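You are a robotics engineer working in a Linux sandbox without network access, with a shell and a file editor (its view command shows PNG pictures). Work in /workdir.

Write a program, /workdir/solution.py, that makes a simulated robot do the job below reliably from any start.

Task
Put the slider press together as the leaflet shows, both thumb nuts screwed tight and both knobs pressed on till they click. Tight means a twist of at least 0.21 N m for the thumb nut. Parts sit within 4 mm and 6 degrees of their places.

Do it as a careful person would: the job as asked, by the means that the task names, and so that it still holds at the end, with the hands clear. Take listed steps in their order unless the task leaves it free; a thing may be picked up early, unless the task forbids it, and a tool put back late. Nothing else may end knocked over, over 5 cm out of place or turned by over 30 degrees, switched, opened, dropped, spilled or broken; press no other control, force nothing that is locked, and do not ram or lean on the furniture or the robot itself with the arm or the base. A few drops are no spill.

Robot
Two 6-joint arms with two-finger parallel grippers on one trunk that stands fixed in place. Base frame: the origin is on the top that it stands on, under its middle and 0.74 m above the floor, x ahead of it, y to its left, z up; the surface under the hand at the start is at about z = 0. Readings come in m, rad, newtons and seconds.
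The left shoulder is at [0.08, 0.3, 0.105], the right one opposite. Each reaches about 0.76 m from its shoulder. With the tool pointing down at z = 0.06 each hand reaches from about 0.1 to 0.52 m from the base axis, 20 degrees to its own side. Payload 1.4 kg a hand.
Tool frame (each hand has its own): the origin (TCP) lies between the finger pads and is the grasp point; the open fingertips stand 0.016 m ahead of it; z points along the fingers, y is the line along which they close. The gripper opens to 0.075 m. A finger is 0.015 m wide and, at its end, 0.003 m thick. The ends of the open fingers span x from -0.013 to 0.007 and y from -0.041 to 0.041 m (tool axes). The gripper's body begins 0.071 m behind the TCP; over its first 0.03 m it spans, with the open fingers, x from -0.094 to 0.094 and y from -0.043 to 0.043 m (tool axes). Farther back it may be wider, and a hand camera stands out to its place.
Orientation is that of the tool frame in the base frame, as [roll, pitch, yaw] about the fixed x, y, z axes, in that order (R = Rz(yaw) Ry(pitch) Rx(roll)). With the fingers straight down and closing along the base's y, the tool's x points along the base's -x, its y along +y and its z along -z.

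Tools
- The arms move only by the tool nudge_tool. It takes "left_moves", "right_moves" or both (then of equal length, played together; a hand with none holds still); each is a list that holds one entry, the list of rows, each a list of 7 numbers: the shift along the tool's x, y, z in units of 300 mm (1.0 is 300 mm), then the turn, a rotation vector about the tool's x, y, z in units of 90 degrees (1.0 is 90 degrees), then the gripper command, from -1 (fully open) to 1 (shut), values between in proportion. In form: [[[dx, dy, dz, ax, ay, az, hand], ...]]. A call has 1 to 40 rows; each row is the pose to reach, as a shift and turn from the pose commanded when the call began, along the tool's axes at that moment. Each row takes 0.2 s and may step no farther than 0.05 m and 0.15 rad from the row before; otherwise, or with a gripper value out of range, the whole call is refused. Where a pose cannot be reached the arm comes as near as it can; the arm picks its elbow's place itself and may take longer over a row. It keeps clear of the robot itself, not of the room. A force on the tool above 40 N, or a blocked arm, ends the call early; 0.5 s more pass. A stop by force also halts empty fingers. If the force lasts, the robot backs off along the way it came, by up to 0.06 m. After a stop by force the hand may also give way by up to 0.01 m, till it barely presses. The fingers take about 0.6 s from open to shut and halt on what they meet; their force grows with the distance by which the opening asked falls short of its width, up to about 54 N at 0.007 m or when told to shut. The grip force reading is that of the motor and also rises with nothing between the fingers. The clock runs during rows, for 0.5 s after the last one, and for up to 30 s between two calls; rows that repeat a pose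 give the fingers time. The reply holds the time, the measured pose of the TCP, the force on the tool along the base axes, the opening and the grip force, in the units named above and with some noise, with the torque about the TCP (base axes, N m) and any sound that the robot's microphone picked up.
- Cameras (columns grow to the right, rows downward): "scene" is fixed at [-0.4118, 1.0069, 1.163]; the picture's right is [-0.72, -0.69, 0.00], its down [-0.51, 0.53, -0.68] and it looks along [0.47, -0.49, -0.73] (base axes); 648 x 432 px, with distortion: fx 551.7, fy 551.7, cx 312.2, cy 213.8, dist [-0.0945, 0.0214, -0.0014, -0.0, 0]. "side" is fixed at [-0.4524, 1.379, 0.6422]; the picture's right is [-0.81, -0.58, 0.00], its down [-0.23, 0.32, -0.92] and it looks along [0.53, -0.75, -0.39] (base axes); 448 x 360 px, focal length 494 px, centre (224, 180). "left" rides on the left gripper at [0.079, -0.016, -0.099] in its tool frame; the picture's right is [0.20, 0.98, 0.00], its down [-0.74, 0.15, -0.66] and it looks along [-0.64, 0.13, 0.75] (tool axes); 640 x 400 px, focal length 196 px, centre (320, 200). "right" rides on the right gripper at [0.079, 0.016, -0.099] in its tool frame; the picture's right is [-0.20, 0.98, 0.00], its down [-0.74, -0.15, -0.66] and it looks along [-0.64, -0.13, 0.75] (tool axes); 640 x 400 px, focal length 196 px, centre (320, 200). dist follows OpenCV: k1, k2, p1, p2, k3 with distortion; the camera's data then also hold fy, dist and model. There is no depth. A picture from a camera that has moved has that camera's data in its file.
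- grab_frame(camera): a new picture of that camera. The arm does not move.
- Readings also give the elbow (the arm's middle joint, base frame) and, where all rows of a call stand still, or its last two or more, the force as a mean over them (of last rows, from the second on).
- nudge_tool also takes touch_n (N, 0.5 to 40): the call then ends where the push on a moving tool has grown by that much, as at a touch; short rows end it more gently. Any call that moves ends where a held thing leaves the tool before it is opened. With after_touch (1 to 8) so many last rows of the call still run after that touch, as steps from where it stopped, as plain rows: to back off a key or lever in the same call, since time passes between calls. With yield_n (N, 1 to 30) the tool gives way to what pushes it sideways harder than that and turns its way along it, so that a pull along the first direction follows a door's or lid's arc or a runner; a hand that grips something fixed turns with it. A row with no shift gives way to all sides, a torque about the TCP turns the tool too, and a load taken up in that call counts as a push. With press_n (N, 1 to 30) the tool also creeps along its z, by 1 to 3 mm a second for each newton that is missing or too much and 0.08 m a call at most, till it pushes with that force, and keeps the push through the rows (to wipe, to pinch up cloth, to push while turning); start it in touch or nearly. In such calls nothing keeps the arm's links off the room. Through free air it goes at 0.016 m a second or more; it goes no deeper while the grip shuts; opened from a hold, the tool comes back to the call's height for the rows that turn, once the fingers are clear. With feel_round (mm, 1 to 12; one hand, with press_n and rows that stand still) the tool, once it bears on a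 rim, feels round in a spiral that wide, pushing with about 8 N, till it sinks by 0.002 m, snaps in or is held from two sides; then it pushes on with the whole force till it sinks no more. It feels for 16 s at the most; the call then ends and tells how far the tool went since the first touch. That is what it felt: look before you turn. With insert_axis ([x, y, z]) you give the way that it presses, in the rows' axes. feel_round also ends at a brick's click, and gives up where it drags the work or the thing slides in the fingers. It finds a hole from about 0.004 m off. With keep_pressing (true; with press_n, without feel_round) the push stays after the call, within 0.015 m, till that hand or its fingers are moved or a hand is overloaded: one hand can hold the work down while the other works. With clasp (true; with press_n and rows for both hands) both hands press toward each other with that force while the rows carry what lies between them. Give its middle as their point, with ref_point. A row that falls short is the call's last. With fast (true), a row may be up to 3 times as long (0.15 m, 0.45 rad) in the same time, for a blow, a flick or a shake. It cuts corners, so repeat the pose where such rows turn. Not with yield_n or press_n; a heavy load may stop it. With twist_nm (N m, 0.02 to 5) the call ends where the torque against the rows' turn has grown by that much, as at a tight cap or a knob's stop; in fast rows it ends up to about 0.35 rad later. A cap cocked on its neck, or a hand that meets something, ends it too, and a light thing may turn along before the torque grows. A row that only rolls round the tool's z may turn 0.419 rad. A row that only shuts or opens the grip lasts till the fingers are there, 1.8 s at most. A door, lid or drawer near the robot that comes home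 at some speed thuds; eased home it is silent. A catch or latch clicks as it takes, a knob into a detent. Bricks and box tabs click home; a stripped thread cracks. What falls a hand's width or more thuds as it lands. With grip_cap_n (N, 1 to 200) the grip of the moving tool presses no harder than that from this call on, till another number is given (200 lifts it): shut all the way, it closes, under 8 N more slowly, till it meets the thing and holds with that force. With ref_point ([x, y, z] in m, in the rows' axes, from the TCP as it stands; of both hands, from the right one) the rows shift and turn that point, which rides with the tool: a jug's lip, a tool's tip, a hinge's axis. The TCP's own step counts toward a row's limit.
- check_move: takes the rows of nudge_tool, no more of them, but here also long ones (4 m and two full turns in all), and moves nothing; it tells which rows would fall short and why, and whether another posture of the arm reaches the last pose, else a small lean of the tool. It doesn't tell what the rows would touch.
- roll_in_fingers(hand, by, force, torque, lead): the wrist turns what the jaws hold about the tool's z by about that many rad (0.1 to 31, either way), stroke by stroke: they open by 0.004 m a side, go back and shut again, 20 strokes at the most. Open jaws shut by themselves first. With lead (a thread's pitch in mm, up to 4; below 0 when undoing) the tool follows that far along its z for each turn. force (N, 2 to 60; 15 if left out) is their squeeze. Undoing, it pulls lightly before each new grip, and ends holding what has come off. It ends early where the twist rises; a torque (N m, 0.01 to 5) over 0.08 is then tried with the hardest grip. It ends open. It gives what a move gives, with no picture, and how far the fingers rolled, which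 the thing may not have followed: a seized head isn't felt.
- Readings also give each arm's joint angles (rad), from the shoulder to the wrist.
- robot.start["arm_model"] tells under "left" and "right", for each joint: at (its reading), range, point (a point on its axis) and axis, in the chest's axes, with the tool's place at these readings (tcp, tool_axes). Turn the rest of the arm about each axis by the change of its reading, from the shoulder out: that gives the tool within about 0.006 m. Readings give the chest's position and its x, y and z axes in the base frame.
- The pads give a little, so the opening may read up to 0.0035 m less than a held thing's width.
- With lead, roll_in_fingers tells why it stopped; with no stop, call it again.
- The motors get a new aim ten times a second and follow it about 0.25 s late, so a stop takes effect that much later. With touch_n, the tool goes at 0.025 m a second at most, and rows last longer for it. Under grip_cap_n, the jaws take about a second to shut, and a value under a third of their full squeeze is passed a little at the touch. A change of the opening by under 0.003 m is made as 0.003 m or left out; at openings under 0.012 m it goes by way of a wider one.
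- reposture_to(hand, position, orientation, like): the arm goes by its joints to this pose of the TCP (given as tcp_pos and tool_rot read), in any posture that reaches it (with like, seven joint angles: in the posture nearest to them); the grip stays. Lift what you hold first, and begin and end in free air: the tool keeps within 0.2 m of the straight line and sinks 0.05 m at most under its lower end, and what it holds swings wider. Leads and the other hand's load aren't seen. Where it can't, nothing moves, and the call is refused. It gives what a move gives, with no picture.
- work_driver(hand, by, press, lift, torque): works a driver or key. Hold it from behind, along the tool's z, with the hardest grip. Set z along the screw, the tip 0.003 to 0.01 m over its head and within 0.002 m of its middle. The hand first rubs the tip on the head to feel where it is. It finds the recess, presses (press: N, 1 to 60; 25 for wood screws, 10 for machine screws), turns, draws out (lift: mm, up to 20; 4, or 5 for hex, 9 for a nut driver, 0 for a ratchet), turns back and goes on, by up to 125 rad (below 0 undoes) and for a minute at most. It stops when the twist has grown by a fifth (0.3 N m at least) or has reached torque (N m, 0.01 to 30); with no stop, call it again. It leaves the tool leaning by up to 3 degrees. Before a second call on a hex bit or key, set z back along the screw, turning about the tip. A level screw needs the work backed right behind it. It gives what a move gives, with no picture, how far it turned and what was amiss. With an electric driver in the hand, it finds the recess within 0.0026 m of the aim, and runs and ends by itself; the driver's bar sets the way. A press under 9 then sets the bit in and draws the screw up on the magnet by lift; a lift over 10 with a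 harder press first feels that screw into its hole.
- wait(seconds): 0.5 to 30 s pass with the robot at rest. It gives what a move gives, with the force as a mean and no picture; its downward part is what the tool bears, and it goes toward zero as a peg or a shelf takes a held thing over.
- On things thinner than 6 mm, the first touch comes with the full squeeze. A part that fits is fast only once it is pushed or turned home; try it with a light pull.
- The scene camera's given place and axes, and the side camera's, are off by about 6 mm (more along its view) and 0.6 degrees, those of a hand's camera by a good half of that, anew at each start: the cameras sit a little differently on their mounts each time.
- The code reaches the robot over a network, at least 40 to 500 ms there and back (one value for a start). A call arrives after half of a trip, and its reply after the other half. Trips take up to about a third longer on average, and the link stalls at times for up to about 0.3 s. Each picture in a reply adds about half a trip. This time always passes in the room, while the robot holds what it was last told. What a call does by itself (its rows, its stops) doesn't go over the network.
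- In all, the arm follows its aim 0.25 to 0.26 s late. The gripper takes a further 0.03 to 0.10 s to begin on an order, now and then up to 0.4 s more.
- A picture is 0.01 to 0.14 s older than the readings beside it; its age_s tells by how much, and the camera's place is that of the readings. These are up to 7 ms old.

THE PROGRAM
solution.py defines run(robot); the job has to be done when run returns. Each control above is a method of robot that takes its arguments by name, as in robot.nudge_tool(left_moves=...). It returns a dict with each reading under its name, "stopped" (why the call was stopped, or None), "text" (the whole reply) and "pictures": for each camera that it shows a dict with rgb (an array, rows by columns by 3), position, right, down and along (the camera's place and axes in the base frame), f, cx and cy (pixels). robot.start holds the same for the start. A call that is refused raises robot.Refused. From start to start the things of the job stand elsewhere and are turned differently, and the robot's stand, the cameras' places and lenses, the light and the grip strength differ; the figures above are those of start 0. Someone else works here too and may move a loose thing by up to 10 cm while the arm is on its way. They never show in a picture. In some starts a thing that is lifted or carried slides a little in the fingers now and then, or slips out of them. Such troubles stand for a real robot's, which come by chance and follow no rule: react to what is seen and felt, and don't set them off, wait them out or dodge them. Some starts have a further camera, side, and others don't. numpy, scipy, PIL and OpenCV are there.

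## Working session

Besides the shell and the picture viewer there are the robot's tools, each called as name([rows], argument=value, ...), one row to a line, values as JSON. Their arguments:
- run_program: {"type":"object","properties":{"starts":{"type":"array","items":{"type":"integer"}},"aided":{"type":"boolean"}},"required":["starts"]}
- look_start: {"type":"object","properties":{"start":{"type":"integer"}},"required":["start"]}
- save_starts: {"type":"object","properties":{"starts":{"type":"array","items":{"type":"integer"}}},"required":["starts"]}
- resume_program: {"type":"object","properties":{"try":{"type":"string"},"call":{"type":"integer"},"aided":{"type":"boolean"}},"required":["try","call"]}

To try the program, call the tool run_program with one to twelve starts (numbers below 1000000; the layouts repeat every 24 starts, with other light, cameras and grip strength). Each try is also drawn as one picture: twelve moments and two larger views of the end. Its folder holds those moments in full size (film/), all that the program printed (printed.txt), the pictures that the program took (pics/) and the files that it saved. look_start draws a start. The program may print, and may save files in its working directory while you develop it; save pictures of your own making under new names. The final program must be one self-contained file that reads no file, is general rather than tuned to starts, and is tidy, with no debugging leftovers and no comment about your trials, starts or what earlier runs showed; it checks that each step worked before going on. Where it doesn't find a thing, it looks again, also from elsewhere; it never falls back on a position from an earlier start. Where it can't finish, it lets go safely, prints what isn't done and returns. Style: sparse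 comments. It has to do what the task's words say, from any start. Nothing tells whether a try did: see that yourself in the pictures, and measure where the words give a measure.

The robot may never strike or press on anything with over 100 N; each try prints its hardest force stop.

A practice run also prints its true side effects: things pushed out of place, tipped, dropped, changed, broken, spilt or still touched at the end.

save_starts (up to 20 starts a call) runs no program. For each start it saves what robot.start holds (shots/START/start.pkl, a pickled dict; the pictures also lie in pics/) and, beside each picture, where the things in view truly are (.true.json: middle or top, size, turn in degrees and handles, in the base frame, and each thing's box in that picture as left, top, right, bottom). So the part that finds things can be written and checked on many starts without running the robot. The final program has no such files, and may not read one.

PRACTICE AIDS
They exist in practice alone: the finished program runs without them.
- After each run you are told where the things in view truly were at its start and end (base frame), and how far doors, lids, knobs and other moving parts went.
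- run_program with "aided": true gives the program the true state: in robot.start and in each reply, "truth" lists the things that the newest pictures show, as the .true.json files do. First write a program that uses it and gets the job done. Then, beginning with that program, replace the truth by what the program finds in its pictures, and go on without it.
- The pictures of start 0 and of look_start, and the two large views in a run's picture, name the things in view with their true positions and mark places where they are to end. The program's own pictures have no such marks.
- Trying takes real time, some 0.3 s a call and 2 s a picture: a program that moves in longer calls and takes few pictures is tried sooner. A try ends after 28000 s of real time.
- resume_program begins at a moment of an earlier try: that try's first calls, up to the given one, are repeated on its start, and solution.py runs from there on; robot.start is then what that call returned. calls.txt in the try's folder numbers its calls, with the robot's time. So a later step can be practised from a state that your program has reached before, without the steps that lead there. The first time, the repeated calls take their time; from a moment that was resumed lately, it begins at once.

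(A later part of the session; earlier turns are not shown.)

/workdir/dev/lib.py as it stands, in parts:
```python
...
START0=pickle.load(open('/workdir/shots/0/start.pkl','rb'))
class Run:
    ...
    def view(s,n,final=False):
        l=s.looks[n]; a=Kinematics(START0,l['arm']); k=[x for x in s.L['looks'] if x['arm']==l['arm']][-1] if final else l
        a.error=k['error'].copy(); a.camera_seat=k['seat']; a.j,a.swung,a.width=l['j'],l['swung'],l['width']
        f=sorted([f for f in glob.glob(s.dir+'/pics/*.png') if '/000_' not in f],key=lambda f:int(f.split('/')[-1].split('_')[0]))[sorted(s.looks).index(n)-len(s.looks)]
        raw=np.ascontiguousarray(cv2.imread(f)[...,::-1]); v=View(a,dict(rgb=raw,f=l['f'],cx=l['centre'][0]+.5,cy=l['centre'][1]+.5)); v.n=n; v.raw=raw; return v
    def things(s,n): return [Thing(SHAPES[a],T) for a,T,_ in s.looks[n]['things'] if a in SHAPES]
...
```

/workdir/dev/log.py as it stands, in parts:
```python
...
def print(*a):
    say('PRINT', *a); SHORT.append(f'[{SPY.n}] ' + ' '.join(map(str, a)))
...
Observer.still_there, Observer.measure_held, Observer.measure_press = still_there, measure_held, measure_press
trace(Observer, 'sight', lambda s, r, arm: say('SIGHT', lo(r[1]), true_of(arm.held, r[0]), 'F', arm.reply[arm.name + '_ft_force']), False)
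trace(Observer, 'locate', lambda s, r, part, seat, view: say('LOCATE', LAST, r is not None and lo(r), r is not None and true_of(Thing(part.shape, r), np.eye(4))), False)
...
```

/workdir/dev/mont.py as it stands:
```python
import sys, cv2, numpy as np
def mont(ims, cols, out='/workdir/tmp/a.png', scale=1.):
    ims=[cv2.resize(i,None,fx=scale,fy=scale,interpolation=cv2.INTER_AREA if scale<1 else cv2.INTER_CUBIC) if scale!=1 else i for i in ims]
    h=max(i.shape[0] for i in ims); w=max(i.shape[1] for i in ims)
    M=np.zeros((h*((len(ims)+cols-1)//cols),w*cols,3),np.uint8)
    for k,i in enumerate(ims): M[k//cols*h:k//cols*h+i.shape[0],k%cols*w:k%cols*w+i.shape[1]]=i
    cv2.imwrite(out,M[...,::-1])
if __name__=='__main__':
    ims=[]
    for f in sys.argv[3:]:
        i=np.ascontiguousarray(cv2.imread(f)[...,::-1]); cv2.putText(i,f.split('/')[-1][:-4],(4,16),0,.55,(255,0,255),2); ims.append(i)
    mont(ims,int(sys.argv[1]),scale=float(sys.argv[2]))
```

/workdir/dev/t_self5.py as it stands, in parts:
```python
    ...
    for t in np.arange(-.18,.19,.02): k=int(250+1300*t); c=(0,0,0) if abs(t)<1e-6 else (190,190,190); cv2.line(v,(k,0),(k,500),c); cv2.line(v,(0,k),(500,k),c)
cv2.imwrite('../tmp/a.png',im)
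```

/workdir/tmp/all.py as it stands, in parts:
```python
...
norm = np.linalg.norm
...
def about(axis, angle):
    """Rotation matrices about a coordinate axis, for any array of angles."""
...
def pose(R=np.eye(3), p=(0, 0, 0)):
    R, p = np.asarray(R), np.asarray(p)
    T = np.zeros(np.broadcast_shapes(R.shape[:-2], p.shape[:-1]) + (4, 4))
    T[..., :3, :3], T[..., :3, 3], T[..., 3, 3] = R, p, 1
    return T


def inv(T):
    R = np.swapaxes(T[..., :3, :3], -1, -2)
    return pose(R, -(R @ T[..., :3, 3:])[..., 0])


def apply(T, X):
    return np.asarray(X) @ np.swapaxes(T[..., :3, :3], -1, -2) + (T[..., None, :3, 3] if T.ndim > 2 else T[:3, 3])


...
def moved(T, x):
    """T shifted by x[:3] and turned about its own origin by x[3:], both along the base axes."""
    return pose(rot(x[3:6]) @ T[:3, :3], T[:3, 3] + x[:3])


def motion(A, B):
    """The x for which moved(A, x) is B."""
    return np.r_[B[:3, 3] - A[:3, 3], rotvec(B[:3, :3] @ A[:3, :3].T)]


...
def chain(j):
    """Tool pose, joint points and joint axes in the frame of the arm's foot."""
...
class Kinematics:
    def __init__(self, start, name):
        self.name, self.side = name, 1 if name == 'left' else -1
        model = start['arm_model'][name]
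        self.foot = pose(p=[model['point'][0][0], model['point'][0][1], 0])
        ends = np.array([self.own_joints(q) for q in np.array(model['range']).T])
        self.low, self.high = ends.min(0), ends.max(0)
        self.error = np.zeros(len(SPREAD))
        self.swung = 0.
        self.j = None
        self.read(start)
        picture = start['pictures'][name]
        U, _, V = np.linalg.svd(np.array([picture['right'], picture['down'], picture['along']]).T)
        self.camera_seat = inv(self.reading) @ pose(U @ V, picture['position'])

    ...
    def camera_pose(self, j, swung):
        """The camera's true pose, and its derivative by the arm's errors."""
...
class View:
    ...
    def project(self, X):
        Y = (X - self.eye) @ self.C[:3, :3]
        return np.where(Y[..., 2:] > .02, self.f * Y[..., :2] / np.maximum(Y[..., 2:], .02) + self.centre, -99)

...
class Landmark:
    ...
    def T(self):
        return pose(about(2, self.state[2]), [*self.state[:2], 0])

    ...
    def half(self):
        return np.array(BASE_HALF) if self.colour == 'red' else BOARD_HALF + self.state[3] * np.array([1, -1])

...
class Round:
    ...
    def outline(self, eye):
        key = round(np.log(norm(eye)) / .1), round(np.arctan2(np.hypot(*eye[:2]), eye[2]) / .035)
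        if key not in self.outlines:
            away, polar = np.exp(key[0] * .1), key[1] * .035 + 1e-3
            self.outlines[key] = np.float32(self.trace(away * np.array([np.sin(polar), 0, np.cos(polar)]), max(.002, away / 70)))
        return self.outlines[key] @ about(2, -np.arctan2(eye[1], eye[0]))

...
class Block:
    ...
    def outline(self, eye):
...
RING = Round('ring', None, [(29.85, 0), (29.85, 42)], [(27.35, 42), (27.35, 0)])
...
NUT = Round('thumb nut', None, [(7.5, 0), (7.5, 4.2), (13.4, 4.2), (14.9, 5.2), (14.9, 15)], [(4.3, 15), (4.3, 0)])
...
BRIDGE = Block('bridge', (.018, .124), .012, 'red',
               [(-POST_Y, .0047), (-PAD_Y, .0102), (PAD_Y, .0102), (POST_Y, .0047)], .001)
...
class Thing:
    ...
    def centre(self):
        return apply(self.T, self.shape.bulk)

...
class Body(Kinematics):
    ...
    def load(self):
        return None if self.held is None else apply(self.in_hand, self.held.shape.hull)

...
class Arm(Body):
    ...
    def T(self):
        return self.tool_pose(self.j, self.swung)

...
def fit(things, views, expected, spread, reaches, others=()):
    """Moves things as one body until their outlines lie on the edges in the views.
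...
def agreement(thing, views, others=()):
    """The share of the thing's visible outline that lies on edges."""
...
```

View /workdir/tmp/a.png

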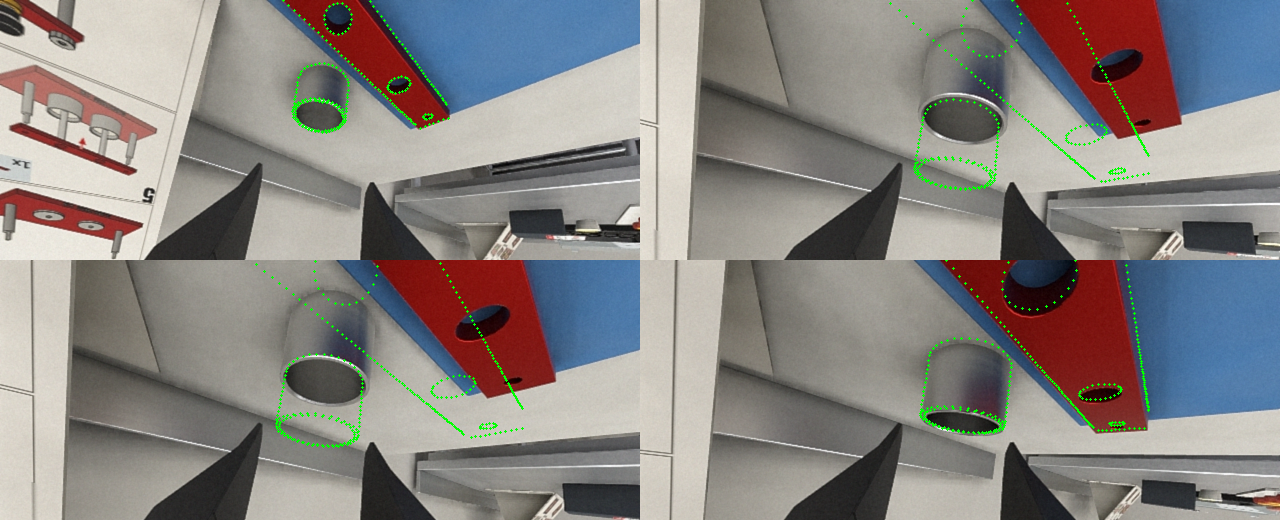

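```bash
cd /workdir/dev; cat > t1.py <<'E'
from lib import *
R=Run('027_start146')
for n0,n in ((175,177),(186,188)):
    v0,v=R.view(n0),R.view(n); C=v.C.copy(); best=[]
    for s in np.arange(.3,1.01,.025):
        v.C=v.arm.camera_pose(v0.j+s*(v.j-v0.j),v.swung)[0]; C1=v.C.copy()
        th=[t for t in R.things(n) if t.shape in (RING,BRIDGE) and norm(t.centre-v.eye)<.3]
        F=fit(th,[v],v.C,[.01]*3+[.05]*3,(12,8,6,3,2)); a=np.mean([agreement(t,[v]) for t in th]); Cf=C1@inv(F)@C1
        best.append((a,s,motion(C1,Cf),motion(C,Cf)))
    for a,s,m,m2 in sorted(best,key=lambda b:-b[0])[:3]: print(n,round(a,2),round(s,3),1e3*m[:3],np.degrees(m[3:]),'| from read',1e3*m2[:3],np.degrees(m2[3:]))
E
python3 t1.py; sed -n '205,212p' ../runs/027_start146/calls.txt | cut -c1-200
```

```text
177 0.16 0.3 [-9.51  5.81  2.49] [-0.42 -0.86 -0.98] | from read [-44.6  -12.97  64.74] [ 0.39 -2.51 -0.87]
177 0.15 0.4 [-18.61  -0.24   3.97] [-0.36 -3.04 -0.93] | from read [-47.75 -15.8   58.17] [ 0.33 -4.46 -0.82]
177 0.15 0.325 [-11.62   1.59   1.72] [ 0.29 -1.43 -0.73] | from read [-45.2  -16.37  61.99] [ 1.07 -3.03 -0.63]
188 0.24 0.3 [-9.5  13.64  4.37] [-2.9   0.14 -1.84] | from read [-48.18  -1.94  67.84] [-1.97 -1.41 -1.95]
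188 0.15 0.45 [8.56 5.5  3.43] [-3.35 -0.18  2.07] | from read [-20.48  -5.86  54.53] [-2.58 -1.37  1.98]
188 0.14 0.55 [-1.44 -2.62  1.58] [-0.74 -2.64  1.58] | from read [-24.45 -11.43  44.04] [-0.11 -3.62  1.5 ]
205 405.7 s nudge_tool
206 407.1 s nudge_tool
207 407.4 s grab_frame
208 411.9 s nudge_tool
209 412.1 s grab_frame
210 413.9 s nudge_tool
211 414.1 s grab_frame
212 417.1 s nudge_tool
```

```bash
cd /workdir/dev; cat > t1.py <<'E'
from lib import *
from scipy.optimize import least_squares
R=Run('027_start146'); v=R.view(177); C=v.C.copy()
th=R.things(177); ring=[t for t in th if t.shape is RING and t.centre[0]>.5][0]; br=[t for t in th if t.shape is BRIDGE][0]
s=np.sign(br.T[0,1]); print(BRIDGE.half,BRIDGE.holes)
P=np.array([apply(ring.T,[0,0,.042]),apply(br.T,[0,s*.042,.012]),apply(br.T,[0,s*.106,.012]),apply(br.T,[-s*.018,s*BRIDGE.half[1],.012]),apply(br.T,[s*.018,s*BRIDGE.half[1],.012])])
print(v.project(P))
uv=np.array([[323,118],[477,65],[503,123],[477,138],[541,124]])
def f(x):
    v.C=moved(C,x); p=v.project(P); 
    if p[3,0]>p[4,0]: p=p[[0,1,2,4,3]]
    return (p-uv).ravel()
o=least_squares(f,np.zeros(6)); print(1e3*o.x[:3],np.degrees(o.x[3:]),o.fun)
v.C=moved(C,o.x); C1=v.C.copy(); F=fit([ring,br],[v],v.C,[.01]*3+[.05]*3,(12,8,6,3,2)); print([agreement(t,[v]) for t in (ring,br)]); Cf=C1@inv(F)@C1; m=motion(C,Cf); print(1e3*m[:3],np.degrees(m[3:]))
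a=v.arm
def g(d): return motion(a.camera_pose(v.j+d,v.swung)[0],Cf)*[1,1,1,.2,.2,.2]
print(v.j,least_squares(g,np.array([0,-.05,.1,0,0,0])).x, R.view(175).j)
E
python3 t1.py
```

```text
[0.02 0.12] [(-0.106, 0.0047), (-0.042, 0.0102), (0.042, 0.0102), (0.106, 0.0047)]
[[314.5  176.34]
 [445.36 135.45]
 [477.1  171.25]
 [512.9  173.49]
 [458.51 182.54]]
[11.4   7.73 21.04] [ 1.73 -6.27  0.91] [ 0.05  0.16  0.21  0.04 -1.18 -1.45  0.38  0.35  0.5   0.9 ]
[np.float64(0.5235476348206505), np.float64(0.7358196687531954)]
[ 9.84  7.15 20.68] [ 2.09 -5.23  0.12]
[ 0.54  1.08  0.53  1.    0.   -0.03] [ 0.01 -0.01 -0.07 -0.02 -0.01  0.01] [ 0.54  0.66  0.95  0.96 -0.   -0.03]
```

```bash
cd /workdir/dev; cat > t1.py <<'E'
from lib import *
import re
out=[]
for d in sorted(glob.glob('/workdir/runs/02[3-57]*')):
    try: R=Run(d.split('/')[-1])
    except Exception: continue
    L={}
    for l in open(d+'/log.txt'):
        p=l.split()
        if len(p)>4 and p[3] in('still','press'): L.setdefault(int(p[0]),' '.join(p[3:]))
    for n,l in R.looks.items():
        if l['j'][2]<.92 and n in L: out.append((l['j'][2],d[-12:],n,l['j'],L[n][:95]))
for o in sorted(out,key=lambda o:o[0])[:45]: print(*o[1:])
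print(len(out))
E
python3 t1.py
```

```text
025_start127 154 [ 1.34  1.1   0.48  0.75  0.   -0.1 ] still ring True [0.56] [-0.1 2.2 0.1 -0.4 0.1 0. ] true-est [-0.6 -3.4 -0. ] t0
027_start146 188 [ 0.54  1.08  0.52  0.99 -0.03 -0.07] still ring False [0.13] [-0.2 0.3 0.3 0. 0. 0. ] true-est [-0.3 -1.2 0.2] t0
025_start120 290 [-1.15  1.02  0.53  1.03 -0.07 -0.11] still thumb nut True [0.74] [-2.7 -0.5 -0.1 -0. -0. -0. ] true-est [ 0.7 -0.2 1.1] t0
027_start146 177 [ 0.54  1.08  0.53  1.    0.   -0.03] still ring False [0.07] [ 0. -0.3 0.2 0. 0. 0. ] true-est [-1.2 0.2 0.4] t0
027_start165 283 [-1.04  0.78  0.55  1.5  -0.05 -0.02] still plunger True [0.87] [ 1.1 0.1 -0.1 -0. -0.2 0.1] true-est [-1. 0.5 -0.5] t0
025_start141 198 [-1.03  0.78  0.56  1.5  -0.05  0.02] still plunger True [0.79] [ 0.3 -0.7 0.1 -0.1 -0. -0. ] true-est [-0.3 1.5 -0.7] t0
027_start160 108 [-0.01  0.83  0.56  1.32 -0.08 -0.12] still disc True [0.74] [ 2.4 1.8 0.1 -0. -0.1 0. ] true-est [-1.3 -1.2 0.2] t0
025_start122 176 [0.52 1.05 0.58 0.96 0.05 0.04] still ring False [0.19] [ 1.7 3.3 0.2 -0. 0. 0. ] true-est [-2. -2.5 0.8] t0
025_start122 189 [ 0.54  1.04  0.58  0.94 -0.   -0.04] still ring False [0.21] [-2.9 -2. -0. 0. -0. 0. ] true-est [1.5 2.7 1. ] t0
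025_start136 112 [-0.04  0.81  0.58  1.31 -0.    0.07] still disc True [0.68] [-0.2 -0. -0.1 -0. 0. -0. ] true-est [1. 0.3 0.3] t0
027_start148 317 [-1.24  0.79  0.6   1.43 -0.01  0.09] still thumb nut True [0.75] [ 0.9 0.9 -0. -0. -0. 0. ] true-est [-1.1 -0.7 1.4] t0
027_start166 293 [ 1.13  1.02  0.6   0.96 -0.51 -0.72] still bridge True [0.86] [-0.6 1.4 0.7 2.6 1.1 0.1] true-est [-0.3 -1.8 2.8] t0
027_start154 692 [0.98 0.81 0.61 1.37 0.05 0.04] still bush True [0.87] [ 0.1 2. -0. 0. -0. 0. ] true-est [ 0.7 -0.7 0.7] t0
025_start141 450 [-1.36  1.01  0.62  1.3   0.11 -1.53] still thumb nut True [0.72] [-2.2 -1.5 0.9 -0.5 0.5 -0.5] true-est [1.7 1.1 1.7] t41
025_start130 656 [0.98 0.8  0.62 1.38 0.05 0.03] still bush True [0.83] [-0.9 -0.5 -0.1 -0. -0. -0. ] true-est [1.8 2.1 0.3] t0
025_start143 662 [ 1.07  0.77  0.62  1.48 -0.   -0.03] still bush True [0.68] [ 0.4 -1.4 -0.1 -0. -0. -0. ] true-est [0.1 1.6 0.9] t0
027_start154 694 [0.98 0.98 0.63 1.17 0.05 0.04] still bush True [0.78] [ 1.8 -0.5 0.2 0. -0. 0. ] true-est [-1.1 -0.2 0.5] t0
025_start143 736 [1.04 0.57 0.63 1.15 0.09 0.06] press [0.25, 0.65] [ 0.6 -0.1 0.8 -0.1 0. -0. ]
027_start146 195 [0.25 0.82 0.64 1.26 0.68 0.85] still bridge True [0.71] [ 1.4 2.1 -0.1 0.1 -0.3 -0.1] true-est [-1.3 -2.5 0.4] t0
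025_start141 200 [-1.03  0.81  0.65  1.38 -0.05  0.02] still plunger True [0.82] [ 0.9 0.7 0.1 -0.1 -0.1 0. ] true-est [-1.1 0.7 -0.8] t0
027_start166 291 [ 1.27  0.77  0.65  1.23 -0.56 -0.87] still bridge True [0.72] [ 0.6 0.4 -2.8 -0.6 -0.5 -0.2] true-est [-0.8 -0.7 3.4] t0
025_start120 167 [ 1.3   0.97  0.65  1.41 -0.25  1.87] still ring True [0.58] [ 1.1 -0.1 -0.6 0.1 -0.2 0.1] true-est [-0.3 0.3 0.9] t0
027_start146 298 [0.48 0.98 0.66 1.2  0.6  0.97] still bridge True [0.92] [-0.1 0.9 1.5 0. -0. -0. ] true-est [-0.6 -2.1 -1.1] t0
027_start160 110 [-0.02  0.99  0.66  1.07 -0.08 -0.12] still disc True [0.72] [-0.5 -2.3 0.2 0. -0.2 -0. ] true-est [-0.7 1. 0. ] t0
025_start129 127 [ 0.93  0.74  0.66  1.21 -0.54 -0.74] still ring True [0.53] [ 1.5 -0.7 1.3 -0.7 -1.2 0.3] true-est [-1.7 -3.4 0.7] t9
027_start167 662 [1.07 0.76 0.67 1.45 0.03 0.06] still bush True [0.75] [ 0.8 -0.9 -0.1 -0. -0. -0. ] true-est [-0. 1.3 1.2] t0
027_start165 285 [-1.04  0.8   0.67  1.37 -0.05 -0.02] still plunger True [0.91] [-1.5 -0.9 -0.4 -0. -0.1 0. ] true-est [ 0.7 1.4 -0.1] t0
025_start129 232 [ 1.12  0.92  0.67  1.16 -0.01 -0.02] still ring True [0.68] [-1. 0.4 -0. 0.1 0. 0. ] true-est [ 1.9 -1.1 0.5] t0
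025_start130 658 [0.98 0.96 0.68 1.15 0.05 0.03] still bush True [0.72] [ 0.9 0.6 -0.4 -0. -0. 0. ] true-est [0.9 1.5 0.7] t0
027_start144 319 [-1.16  0.96  0.68  0.95 -0.07 -0.09] still thumb nut True [0.68] [ 0.6 0.1 -0.3 -0. -0. 0. ] true-est [ 2.3 -1.7 1.3] t0
025_start130 237 [0.45 1.02 0.69 0.83 0.5  0.48] still bridge True [0.93] [-1.3 2.3 0.8 0.1 0.3 0.2] true-est [-0.2 -0.8 0.3] t4
027_start165 965 [0.46 0.79 0.69 1.35 0.77 1.15] still knob True [0.62] [-0.5 3.5 0.1 0. -0. -0. ] true-est [ 0.3 -2.8 0. ] t180
025_start122 197 [0.25 0.8  0.69 1.24 0.68 0.85] still bridge True [0.85] [ 1. 1.4 0.6 0.2 -0.3 0. ] true-est [-0.2 -1.3 -0.3] t0
025_start120 251 [0.62 0.98 0.7  0.91 0.39 0.52] still bridge True [0.91] [-0.2 0.1 -0.1 -0.1 0. -0.2] true-est [-0.1 0.5 1.2] t0
027_start153 130 [ 0.94  0.71  0.7   1.19 -0.53 -0.74] still ring True [0.42] [ 1.7 -0.3 0.2 -1.8 -0.8 0.2] true-est [ 1.8 -1.2 1.5] t9
025_start120 451 [-1.    1.02  0.7   0.62  0.05  0.05] still thumb nut True [0.82] [ 0.5 3.1 -0.1 -0. -0. 0. ] true-est [ 0.1 -1.7 1. ] t0
025_start142 268 [ 1.21  0.74  0.71  1.13 -0.49 -0.83] still bridge True [0.79] [-1.8 0.1 -0.4 -0.1 0.2 0.1] true-est [2.3 0.3 1.2] t0
025_start136 114 [-0.03  0.96  0.71  1.05 -0.01  0.06] still disc True [0.69] [ 0. 0.1 -0.2 0. -0. 0. ] true-est [1. 0.2 0.5] t0
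025_start127 208 [ 1.08  0.97  0.71  1.32 -0.36  1.87] still ring True [0.69] [-0.5 0.4 -0.1 0. -0. 0. ] true-est [ 0.6 -0.7 0.5] t0
025_start122 299 [0.48 0.95 0.71 1.18 0.59 0.97] still bridge True [0.89] [ 2. -0.4 1.2 0.3 0. -0.5] true-est [-1. -1.4 -1. ] t0
027_start153 209 [1.11 0.89 0.71 1.13 0.   0.01] still ring True [0.65] [-1.1 1.3 -0.1 0.2 -0.1 0.1] true-est [ 1.8 -0.1 0.6] t0
027_start154 247 [0.45 1.01 0.72 0.81 0.49 0.47] still bridge True [0.94] [ 0.1 -0.1 0.2 0.1 0.5 -0. ] true-est [-0.3 -1.8 0.8] t4
025_start122 270 [-0.54  0.93  0.72  0.93  0.04  0.15] still plunger True [0.81] [ 1.5 2. 0.1 -0.1 -0.1 0. ] true-est [-3.2 -0. -0. ] t11
024_start104 210 [ 0.92  0.69  0.72  1.21  0.01 -0.01] press [0.54] [-0.3 -1.6 2. 0.2 -0. -0.2]
025_start127 381 [-0.92  0.77  0.72  1.08 -0.36 -0.56] press [0.96] [ 0.5 -1.3 0.8 -0.2 -0.1 0.2]
169
```

```bash
cd /workdir/dev; cat > t1.py <<'E'
from lib import *
import json
ims=[]
for run,n in (('025_start122',176),('025_start122',189),('025_start127',154),('025_start120',290)):
    R=Run(run); v=R.view(n); im=v.raw.copy()
    for t in R.things(n):
        if t.shape in (RING,BRIDGE,NUT) and norm(t.centre-v.eye)<.3:
            X,m=t.shape.outline(apply(inv(t.T),v.eye))
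            for p in v.project(apply(t.T,X)): cv2.circle(im,tuple(int(x) for x in np.clip(p,-999,999)),1,(0,255,0),-1)
    ims.append(im[:260])
    fs=sorted([f for f in glob.glob(R.dir+'/pics/*.json') if '/000_' not in f],key=lambda f:int(f.split('/')[-1].split('_')[0]))
    d=json.load(open(fs[sorted(R.looks).index(n)-len(R.looks)])); a=v.arm; raw=Kinematics(START0,a.name).foot@chain(v.j)[0]@a.camera_seat
    C={c[0]:c for c in R.L['calls']}; k=a.name
    print(run,n,1e3*(np.array(d['position'])-raw[:3,3]),d['age_s'],len(C[n-1][2][k+'_moves'][0]),C[n-1][3][k+'_ft_force'],C[n-1][3][k+'_torque'])
cv2.imwrite('../tmp/a.png',np.vstack([np.hstack(ims[:2]),np.hstack(ims[2:])])[...,::-1])
E
python3 t1.py
```

```text
025_start122 176 [4.03 5.7  3.77] 0.028 3 [-4.6 -2.2  0.1] [-0.1   0.13 -0.03]
025_start122 189 [2.36 4.63 2.46] 0.029 3 [0.9 1.  0.8] [-0.12  0.11 -0.07]
025_start127 154 [ 0.9  -1.17 -2.53] 0.054 5 [ 3.4 16.   1.5] [-0.13  0.1  -0.1 ]
025_start120 290 [ 0.61 -2.73  3.4 ] 0.075 3 [-5.6 10.9 -2.9] [ 0.    0.06 -0.04]
```

View /workdir/tmp/a.png

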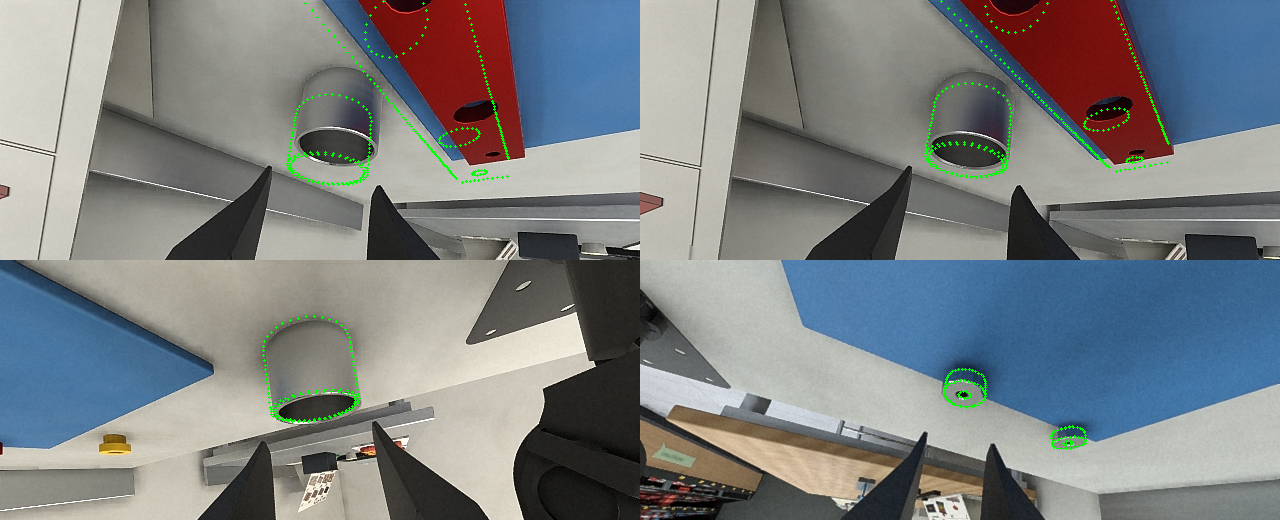

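```bash
cd /workdir/dev; cat > t1.py <<'E'
from lib import *
import json
out=[]
for d in sorted(glob.glob('/workdir/runs/027*')):
    R=Run(d.split('/')[-1]); C={c[0]:c for c in R.L['calls']}
    fs=sorted([f for f in glob.glob(R.dir+'/pics/*.json') if '/000_' not in f],key=lambda f:int(f.split('/')[-1].split('_')[0]))[-len(R.looks):]
    L={}
    for l in open(d+'/log.txt'):
        p=l.split()
        if len(p)>4 and p[3] in('still','press'): L.setdefault(int(p[0]),' '.join(p[3:]))
    rel={'left':[],'right':[]}
    for f,n in zip(fs,sorted(R.looks)):
        j=json.load(open(f)); k=R.looks[n]['arm']; m=n-1
        while 'time' not in C[m][3]: m-=1
        r=C[m][3]; roll,pitch,yaw=r[k+'_tool_rot']; T=pose(about(2,yaw)@about(1,pitch)@about(0,roll),r[k+'_tcp_pos'])
        rel[k].append((apply(inv(T),np.array(j['position'])),n,len(C[m][2].get(k+'_moves',[[]])[0]),R.looks[n]['j']))
    for k in rel:
        med=np.median([x[0] for x in rel[k]],0)
        out+=[(1e3*norm(x[0]-med),d[-3:],*x[1:],L.get(x[1],'')[:80]) for x in rel[k]]
print(len(out),np.percentile([o[0] for o in out],[25,50,75,90,95,99]))
for o in sorted(out,key=lambda o:-o[0])[:30]: print(round(o[0],1),*o[1:])
E
python3 t1.py
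```

```text
2374 [0.39 0.6  0.9  1.24 1.46 1.91]
4.7 146 177 3 [ 0.54  1.08  0.53  1.    0.   -0.03] still ring False [0.07] [ 0. -0.3 0.2 0. 0. 0. ] true-est [-1.2 0.2 0.4] t0
2.7 159 71 18 [0.08 0.78 0.6  1.42 0.53 0.85] 
2.3 162 158 3 [ 1.53  0.72  1.09  1.31 -0.17  1.75] still ring True [0.67] [-0.2 -1.3 -1.2 0.1 -0.1 -0. ] true-est [0.4 0.6 1.5] t0
2.3 154 54 14 [ 0.81  0.06  1.53  1.4   0.02 -1.33] 
2.3 160 650 15 [ 1.09  0.38  1.4   1.27 -0.58  1.68] press [0.98, 0.61] [ 0.6 -1. 0.7 -0. -0.1 -0.3]
2.2 162 105 3 [ 1.11  0.72  1.1   1.32 -0.04  1.17] still disc True [0.9] [ 0.7 -0.5 -0. 0. 0. 0. ] true-est [-0.1 0.5 0.8] t0
2.2 144 878 25 [ 0.39 -0.07  1.75  1.38 -0.52  1.67] press [0.95, 0.55] [-0.1 -0.8 0.2 -0.2 -0.2 0. ]
2.1 147 39 6 [-0.9   0.06  1.53  1.4  -0.02  1.33] 
2.1 159 308 3 [-0.27  0.17  1.58  1.39 -0.15  1.76] press [0.92] [ 0.2 0.1 0.4 -0.1 0.2 0. ]
2.1 159 29 6 [ 0.41  0.06  1.53  1.4  -0.02  1.34] 
2.1 153 812 3 [-1.03 -0.03  2.06  0.86 -0.04 -0.04] 
2.1 154 694 3 [0.98 0.98 0.63 1.17 0.05 0.04] still bush True [0.78] [ 1.8 -0.5 0.2 0. -0. 0. ] true-est [-1.1 -0.2 0.5] t0
2.0 165 1014 15 [-0.75 -0.03  1.86  1.22  0.5  -1.69] press [0.99, 0.56] [-0.6 0.3 -0.1 -0.2 0. -0.2]
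2.0 166 59 6 [-0.41  0.06  1.54  1.4   0.02 -1.34] 
2.0 160 703 13 [ 0.35  0.32  1.34  1.4  -0.28  1.71] 
2.0 162 103 18 [ 1.11  0.42  1.24  1.29 -0.05  1.16] still disc True [0.95] [-0.6 0.5 0. 0. 0. 0. ] true-est [ 0.6 -0. 0.8] t0
2.0 159 280 15 [ 1.92 -0.01  1.74  1.31 -0.12  0.55] still bridge True [0.9] [ 0.9 -0.7 -0.2 -0.1 -0.1 0.4] true-est [1.4 1.1 0.2] t0
2.0 160 691 23 [ 0.36  0.67  1.4   1.27 -0.6   1.1 ] 
2.0 162 15 6 [-0.93  0.06  1.53  1.41  0.02 -1.34] 
2.0 147 813 12 [ 0.8   0.51  1.28  1.27 -0.7   0.56] still bush True [0.8] [-0.9 -2.5 0. -1.6 -0.6 1.5] true-est [0.3 1.5 1.2] t71
1.9 147 382 4 [-0.16  0.74  0.92  0.93  0.02  0.16] 
1.9 147 34 6 [1.66 0.39 1.01 1.45 0.   0.  ] 
1.9 153 14 6 [-0.94  0.06  1.54  1.4   0.02 -1.33] 
1.9 167 29 6 [ 0.4   0.06  1.54  1.4  -0.02  1.34] 
1.9 153 232 16 [-0.06  0.04  2.07  0.82 -0.36 -0.98] press [0.73] [ 0.1 0. 0.1 0. -0.4 0.7]
1.9 153 757 10 [ 1.08  0.32  1.38  1.42 -0.28  1.6 ] 
1.9 146 188 3 [ 0.54  1.08  0.52  0.99 -0.03 -0.07] still ring False [0.13] [-0.2 0.3 0.3 0. 0. 0. ] true-est [-0.3 -1.2 0.2] t0
1.9 153 559 9 [ 0.58  0.04  1.62  1.42 -0.22  1.83] press [0.96, 0.59] [ 0.5 -1.4 0.7 -0.2 -0.1 -0.1]
1.9 146 690 1 [ 0.71  0.13  2.    1.11  0.11 -1.38] 
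1.9 147 230 16 [-1.06 -0.29  1.97  1.36 -0.43 -1.38] 
```

```bash
cd /workdir; grep -n "" runs/027_start146/calls.txt | sed -n '170,180p'; cat > solution.py <<'E'
import numpy as np
def run(robot):
    def show(r): print(r['time'], r['left_tcp_pos'], r['left_tool_rot'], r['left_joint angles'], r['left_ft_force'])
    show(robot.start)
    for k in range(3): print(robot.grab_frame(camera='left')['pictures']['left']['position'])
    show(robot.wait(seconds=1.))
    for k in range(2): print(robot.grab_frame(camera='left')['pictures']['left']['position'])
    robot.grab_frame(camera='scene')
    show(robot.nudge_tool(left_moves=[[[0,0,-.02,0,0,0,-1],[0,0,0,0,0,0,-1],[0,0,0,0,0,0,-1]]]))
    print(robot.grab_frame(camera='left')['pictures']['left']['position'])
E
```

```text
170:170 350.4 s nudge_tool
171:171 351.8 s nudge_tool
172:172 353.3 s nudge_tool
173:173 353.6 s grab_frame
174:174 356.9 s nudge_tool
175:175 357.2 s grab_frame
176:176 358.7 s nudge_tool
177:177 359.0 s grab_frame
178:178 361.9 s nudge_tool
179:179 363.5 s nudge_tool
180:180 363.7 s grab_frame
```

resume_program(try="027_start146", call=176, aided=true)

```text
start 146: the program ran to its end; ended at 365 s after 9 calls; force stops 0; side effects: none; picture: runs/028_start146/film.png
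truly, at the start (base frame, m): press bridge middle [0.493, 0.615, 0.014], turned -90.0 degrees; forming disc middle [0.228, 0.226, 0.006], turned -65.0 degrees; forming ring middle [0.174, 0.373, 0.021], turned 81.0 degrees; plunger middle [0.474, 0.085, 0.061], turned -105.0 degrees; guide bush middle [0.368, 0.468, 0.012], turned -164.0 degrees; forming disc middle [0.22, 0.722, 0.006], turned 158.0 degrees; forming ring middle [0.567, 0.619, 0.021], turned 81.0 degrees; plunger middle [0.554, 0.001, 0.057], turned 70.0 degrees; guide bush middle [0.342, 0.609, 0.019], turned 39.0 degrees; thumb nut middle [0.099, 0.064, 0.008], turned -174.0 degrees; press knob middle [0.335, -0.084, 0.025], turned 75.0 degrees; thumb nut middle [0.41, -0.081, 0.016], turned -145.0 degrees; press knob middle [0.401, 0.147, 0.02], turned -175.0 degrees; blue board middle [0.388, 0.615, 0.004], turned -90.0 degrees; blue board middle [0.388, -0.015, 0.004], turned -90.0 degrees; press base middle [0.358, 0.3, 0.065], turned -90.0 degrees
truly, at the end (base frame, m): press bridge middle [0.493, 0.615, 0.014], turned -90.0 degrees; forming disc middle [0.358, 0.258, 0.031], turned -26.0 degrees; forming ring middle [0.358, 0.258, 0.04], turned 57.0 degrees; plunger middle [0.474, 0.085, 0.061], turned -105.0 degrees; guide bush middle [0.368, 0.468, 0.012], turned -164.0 degrees; forming disc middle [0.358, 0.342, 0.031], turned -33.0 degrees; forming ring middle [0.567, 0.619, 0.021], turned 81.0 degrees; plunger middle [0.554, 0.001, 0.057], turned 70.0 degrees; guide bush middle [0.342, 0.609, 0.019], turned 39.0 degrees; thumb nut middle [0.099, 0.064, 0.008], turned -174.0 degrees; press knob middle [0.335, -0.084, 0.025], turned 75.0 degrees; thumb nut middle [0.41, -0.081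, 0.016], turned -145.0 degrees; press knob middle [0.401, 0.147, 0.02], turned -175.0 degrees; blue board middle [0.388, 0.615, 0.004], turned -90.0 degrees; ground round panel middle [0.258, -0.87, 0.034], turned -90.0 degrees; leaflet middle [0.66, 0.298, 0.133], turned -87.0 degrees
358.7 [0.5595, 0.6011, 0.0502] [3.123, 0.529, -2.638] [-0.539, 1.079, 0.0, 0.532, 1.0, 1.573, -0.031] [-9.7, -7.1, -2.9]
[0.4688 0.5299 0.0958]
[0.4706 0.5309 0.0949]
[0.4716 0.531  0.0963]
361.6 [0.5668, 0.6045, 0.0521] [3.123, 0.56, -2.639] [-0.539, 1.086, 0.0, 0.524, 0.972, 1.571, -0.03] [9.1, 6.3, 2.8]
[0.4704 0.53   0.0944]
[0.4704 0.53   0.0943]
364.2 [0.567, 0.6047, 0.0564] [3.121, 0.573, -2.639] [-0.539, 1.065, 0.0, 0.55, 0.955, 1.571, -0.03] [2.1, 1.5, 2.3]
[0.47   0.5301 0.0974]
```

```bash
cd /workdir/runs/028_start146; ls pics | grep png | tail -9; python3 - <<'E'
import cv2,glob,numpy as np
fs=sorted([f for f in glob.glob('pics/*.png') if '000_' not in f],key=lambda f:int(f.split('/')[-1].split('_')[0]))[-7:]
L=[cv2.imread(f) for f in fs if 'left' in f]; S=cv2.imread([f for f in fs if 'scene' in f][0])
top=np.vstack([np.hstack([im[:220,200:580] for im in L[i:i+3]]) for i in (0,3)])
S=cv2.resize(S[140:360,60:440],None,fx=3,fy=3,interpolation=cv2.INTER_CUBIC)
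cv2.imwrite('/workdir/tmp/a.png',np.vstack([top,S]))
E
```

```text
208_left.png
209_left.png
210_left.png
212_left.png
213_left.png
214_scene.png
216_left.png
```

View /workdir/tmp/a.png

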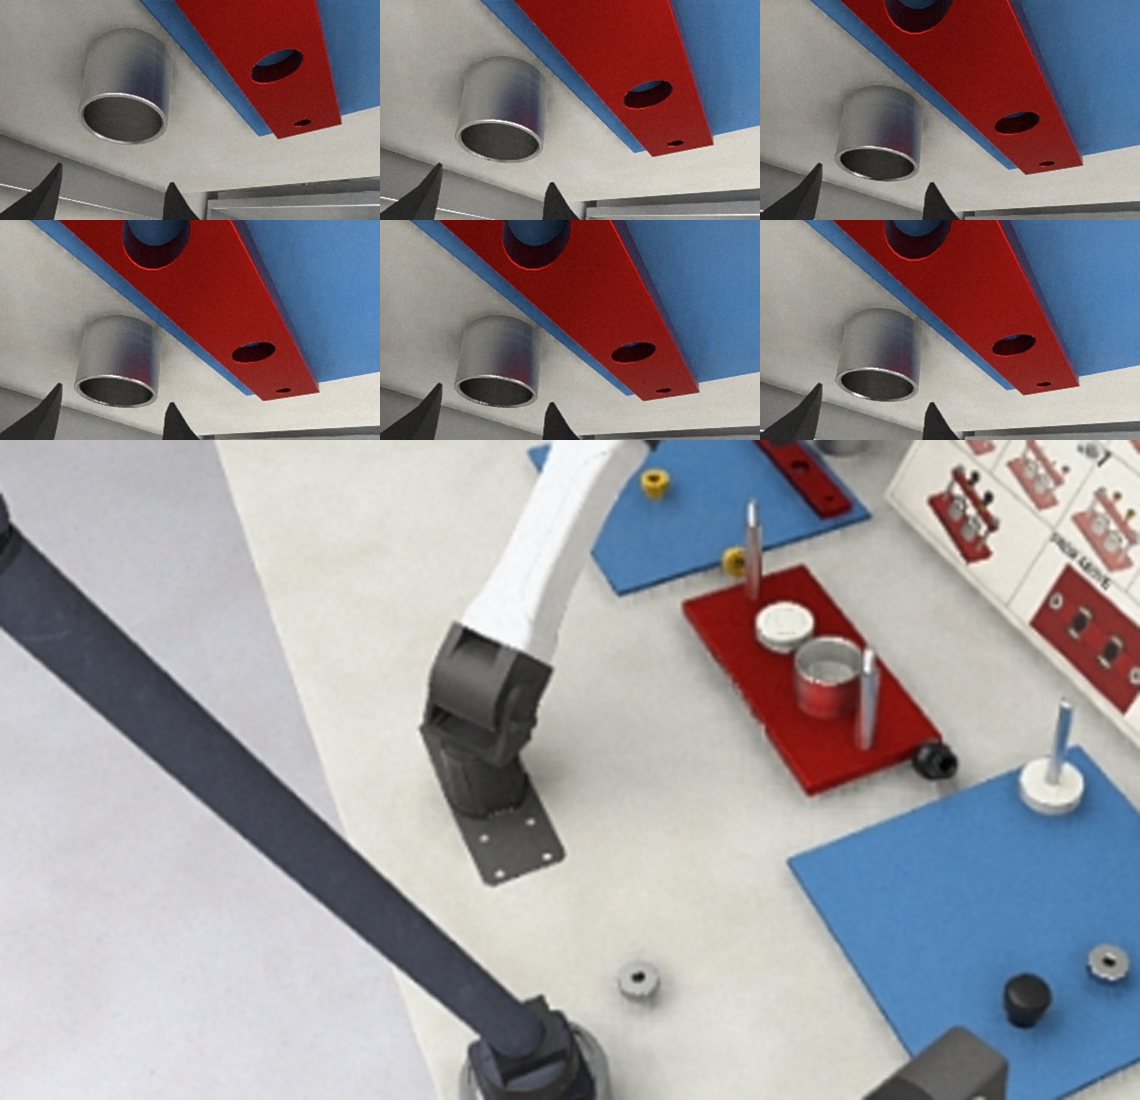

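```bash
cd /workdir/dev; cat > t_ins.py <<'E'
import sys,glob,re,collections
S=collections.defaultdict(list)
for d in sorted(sum([glob.glob(f'/workdir/runs/{a}*') for a in sys.argv[1:]],[])):
    cur=None
    for l in open(d+'/log.txt'):
        p=l.split()
        if len(p)<4: continue
        if p[3]=='insert': cur=[p[-1] if p[-1]!='nut' else 'nut',0,0,d[-3:]+':'+p[0]]; last=None
        elif cur and p[3]=='settle': last='s'
        elif cur and p[3]=='SIGHT':
            if last=='s': cur[1]+=1; last='x'
            elif last: cur[2]+=1
        elif cur and p[3] in('leave','PRINT'): S[cur[0]].append(cur); cur=None
for k,v in S.items():
    c=collections.Counter(x[2] for x in v); m=min(c,key=lambda n:-c[n])
    print(k,'lowerings',sorted(c.items()),'settles mean %.1f'%(sum(x[1] for x in v)/len(v)),[(x[3],x[2]) for x in v if x[2]>m+1])
E
python3 t_ins.py 027 025
```

```text
disc lowerings [(1, 44), (2, 2), (4, 1), (6, 1), (7, 1), (8, 1)] settles mean 2.3 [('123:110', 4), ('129:139', 6), ('147:111', 8), ('153:142', 7)]
ring lowerings [(0, 3), (2, 45), (3, 1)] settles mean 1.5 []
plunger lowerings [(2, 44)] settles mean 1.4 []
bridge lowerings [(0, 2), (3, 18), (4, 2), (5, 1), (6, 1), (7, 1)] settles mean 4.1 [('127:315', 7), ('143:275', 6), ('154:256', 5)]
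nut lowerings [(0, 2), (1, 37), (2, 1), (3, 1), (4, 2), (5, 1), (6, 1), (7, 1)] settles mean 2.2 [('129:579', 4), ('136:363', 5), ('141:458', 6), ('144:327', 3), ('144:504', 7), ('166:339', 4)]
bush lowerings [(0, 1), (2, 42)] settles mean 1.2 []
knob lowerings [(0, 2), (1, 14), (2, 26)] settles mean 1.4 []
```

```bash
cd /workdir/runs; f(){ awk -v a=$2 '$1>=a' 027_start$1/log.txt | sed '/leave/q' | grep 'SIGHT\|insert\|move' | cut -c1-5,18-150; }; f 153 135; f 144 494; f 166 333; sed -n '/^POST_Y/,$p' ../src/e_parts.py | head -16
```

```text
 142 insert left left disc
 144  SIGHT [-46.7  33.9 125.9] tilt [-0.9 -0.5] true-est [-0.2  1.2  0.1] t2 F [4.2, 4.0, 4.2]
 146  SIGHT [ 0.6 42.8 61.3] tilt [ 0.4 -0.1] true-est [ 0.4  0.2 -0.3] t0 F [-2.7, -1.2, -0.5]
 151  SIGHT [-1.3 42.5 32. ] tilt [-0.2  0.2] true-est [1.3 0.5 0. ] t1 F [0.7, 0.6, -0.5]
 156  SIGHT [ 0.5 42.5 33.2] tilt [0.  0.1] true-est [ 1.5  0.5 -0.2] t1 F [-0.4, 0.5, 0.5]
 158  SIGHT [-0.3 42.  27.9] tilt [-0.2  0. ] true-est [ 1.3 -0.   0.1] t1 F [-3.7, -0.6, 7.2]
 162  SIGHT [-0.6 41.5 33.2] tilt [0.3 0. ] true-est [ 1.6  0.5 -0.2] t0 F [-1.0, -0.8, 0.0]
 164  SIGHT [-0.  42.1 28.2] tilt [-0.2  0.2] true-est [ 1.1 -0.2 -0.2] t1 F [-6.6, -0.7, 7.8]
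 168  SIGHT [-0.5 41.  33.3] tilt [0.  0.2] true-est [ 1.5  0.  -0.3] t1 F [0.5, -0.2, -0.3]
 170  SIGHT [ 0.1 42.  28. ] tilt [-0.7  0. ] true-est [ 1.  0. -0.] t1 F [-4.5, -1.6, 7.9]
 175  SIGHT [-0.2 42.4 32.9] tilt [0.6 0.1] true-est [1.1 0.5 0.1] t0 F [0.5, 0.0, -0.7]
 178  SIGHT [ 1.2 42.8 33.3] tilt [-0.5  0.1] true-est [ 1.9  0.2 -0.3] t1 F [0.8, -0.3, -0.9]
 180  SIGHT [ 7.3 43.3 30.3] tilt [-1.2 -0.1] true-est [ 0.8 -0.3 -0.3] t2 F [-0.1, -0.7, 1.0]
 185  SIGHT [-1.5 43.5 33.1] tilt [0.  0.2] true-est [ 1.5  0.4 -0.1] t1 F [0.3, 0.3, 0.8]
 188  SIGHT [-1.2 43.6 33. ] tilt [-0.1  0. ] true-est [ 1.2  0.4 -0. ] t1 F [-0.5, 0.3, -0.2]
 190  SIGHT [-0.5 42.2 27.8] tilt [-0.1  0.2] true-est [ 1.5 -0.2  0.2] t1 F [-5.1, -1.4, 3.0]
 194  SIGHT [-0.1 41.3 32.9] tilt [-0.1 -0.2] true-est [1.1 0.7 0.1] t1 F [0.6, 0.5, -0.3]
 196  SIGHT [ 0.6 42.4 28.6] tilt [-0.9 -0.3] true-est [ 1.4 -0.3  0.4] t1 F [-6.0, -0.4, 6.8]
 199  SIGHT [-3.3 40.7 33.1] tilt [ 0.  -0.1] true-est [ 1.3  0.3 -0.1] t0 F [-4.8, 1.8, -2.4]
 201  SIGHT [-0.2 41.9 24.5] tilt [-1.9 -0.6] true-est [1.4 0.2 0.5] t1 F [-2.0, 0.0, 1.5]
 504 insert left left thumb nut
 506  SIGHT [  2.3 104.1 156.6] tilt [1.1 0.2] true-est [ 1.6 -0.1 -0.1] t1 F [4.3, 0.6, 1.7]
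 511  SIGHT [  0.1 106.4 132.7] tilt [0. 0.] true-est [ 1.9  0.6 -0.2] t0 F [-0.4, -0.5, -1.5]
 513  SIGHT [ -0.1 107.  128.6] tilt [-0.8 -0.1] true-est [ 2.2  0.  -0.1] t1 F [-2.9, -0.4, 2.2]
 518  SIGHT [ -0.3 106.2 132.1] tilt [ 0.2 -0.1] true-est [ 2.3  0.8 -0.6] t0 F [0.2, 0.5, -0.8]
 520  SIGHT [  5.2 106.6 129.8] tilt [-3.5 -0.4] true-est [ 2.3  0.4 -0.3] t2 F [0.7, -1.5, -3.5]
 524  SIGHT [ -1.4 105.7 132.6] tilt [0.6 0.2] true-est [ 2.3  0.3 -0.1] t2 F [-0.8, 0.8, -2.2]
 526  SIGHT [ -0.7 106.1 128.2] tilt [-0.  -0.3] true-est [ 1.7 -0.  -0.7] t0 F [-3.7, 0.2, 1.3]
 529  SIGHT [  1.2 105.6 131.9] tilt [0.2 0.1] true-est [ 1.8  0.4 -0.4] t0 F [-0.1, -0.9, -0.8]
 531  SIGHT [  6.6 107.9 129.5] tilt [-2.3 -0.3] true-est [ 1.7  0.2 -0. ] t2 F [-0.5, -0.2, 2.0]
 534  SIGHT [ -0.3 106.9 131.8] tilt [ 0.8 -0.1] true-est [ 2.2  0.1 -0.3] t1 F [-0.6, -0.7, -1.7]
 536  SIGHT [  5.8 109.2 129.3] tilt [-1.6 -0.3] true-est [1.4 0.8 0.2] t2 F [0.8, -1.3, 0.5]
 540  SIGHT [ -0.1 105.1 132.8] tilt [0.1 0. ] true-est [ 2.1 -0.2 -0.3] t0 F [0.1, 0.5, 0.2]
 542  SIGHT [  5.7 104.9 130. ] tilt [-3.5 -0.6] true-est [ 1.8  0.1 -0.5] t1 F [-0.1, 0.2, 0.0]
 547  SIGHT [ -3.2 104.9 132.1] tilt [1.2 0.4] true-est [ 2.   0.  -0.6] t2 F [-0.4, -0.7, 0.0]
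 549  SIGHT [ -2.2 106.4 123.8] tilt [-0.6 -0.7] true-est [ 2.3  0.7 -0.3] t1 F [1.7, 0.2, 0.3]
 339 insert left right thumb nut
 341  SIGHT [   2.4 -106.7  161.3] tilt [ 1.4 -0.6] true-est [-2.6  0.8  2.2] t4 F [-3.7, 1.0, -1.6]
 345  SIGHT [  -0.8 -105.8  132.8] tilt [0.1 0.3] true-est [-2.2  0.7  1.7] t2 F [-0.9, 0.3, -1.3]
 347  SIGHT [  -0.6 -106.2  127.5] tilt [-0.9  0.7] true-est [-1.3  0.1  2. ] t2 F [4.3, -2.8, 5.5]
 351  SIGHT [   0.5 -105.5  132.1] tilt [ 0.3 -0.3] true-est [-1.6  0.6  1.4] t3 F [0.1, -0.3, -0.3]
 353  SIGHT [  -1.  -106.1  127.5] tilt [-1.   0.6] true-est [-1.8  0.   2. ] t2 F [1.3, -0.7, 3.9]
 356  SIGHT [  -0.8 -105.1  132.6] tilt [ 0.5 -0.2] true-est [-2.3  0.2  1.9] t3 F [0.2, -0.4, -0.5]
 358  SIGHT [  -2.5 -106.2  127.3] tilt [-1.2  0.9] true-est [-1.3  0.1  2.2] t2 F [-2.0, 1.8, 0.5]
 361  SIGHT [   1.3 -105.7  132.2] tilt [ 0.8 -0.3] true-est [-1.5 -0.2  2.3] t3 F [4.0, -1.7, 0.6]
 363  SIGHT [   1.5 -107.2  120.9] tilt [-1.9  1.2] true-est [-1.3  0.   1.6] t0 F [2.0, -1.0, 0.4]
POST_Y, POST_SHOULDER, POST_TOP = .106, .103, .129
DISC = Round('disc', 'white', [(25.5, 0), (25.5, 12)])
RING = Round('ring', None, [(29.85, 0), (29.85, 42)], [(27.35, 42), (27.35, 0)])
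PLUNGER = Round('plunger', 'white', [(25.7, 0), (25.7, 12.4), (5.95, 12.4), (5.95, 104.4), (4.4, 106.3)])
NUT = Round('thumb nut', None, [(7.5, 0), (7.5, 4.2), (13.4, 4.2), (14.9, 5.2), (14.9, 15)], [(4.3, 15), (4.3, 0)])
BUSH = Round('bush', 'yellow', [(8, 0), (9.8, 1.6), (9.8, 12), (13.45, 12), (14, 12.55), (14, 21.45), (13.45, 22)],
             [(7.1, 22), (7.1, 0)])
KNOB = Round('knob', 'black', [(8.9, 0), (11.8, 2.5), (11.8, 17.2), (16.6, 20.1), (16.6, 29.9), (13.95, 34)],
             [(0, 34), (0, 14), (6.5, 14), (6.5, 0)])
BRIDGE = Block('bridge', (.018, .124), .012, 'red',
               [(-POST_Y, .0047), (-PAD_Y, .0102), (PAD_Y, .0102), (POST_Y, .0047)], .001)
POST = Round('post', None, [(8, 19), (8, 103), (3.9, 103), (3.9, 127.5), (2.9, 129)])
PAD = Round('pad', None, [(25.7, 19), (25.7, 25), (3, 25), (3, 29)])
KIT = [DISC, DISC, RING, RING, PLUNGER, PLUNGER, BRIDGE, NUT, NUT, BUSH, BUSH, KNOB, KNOB]
```

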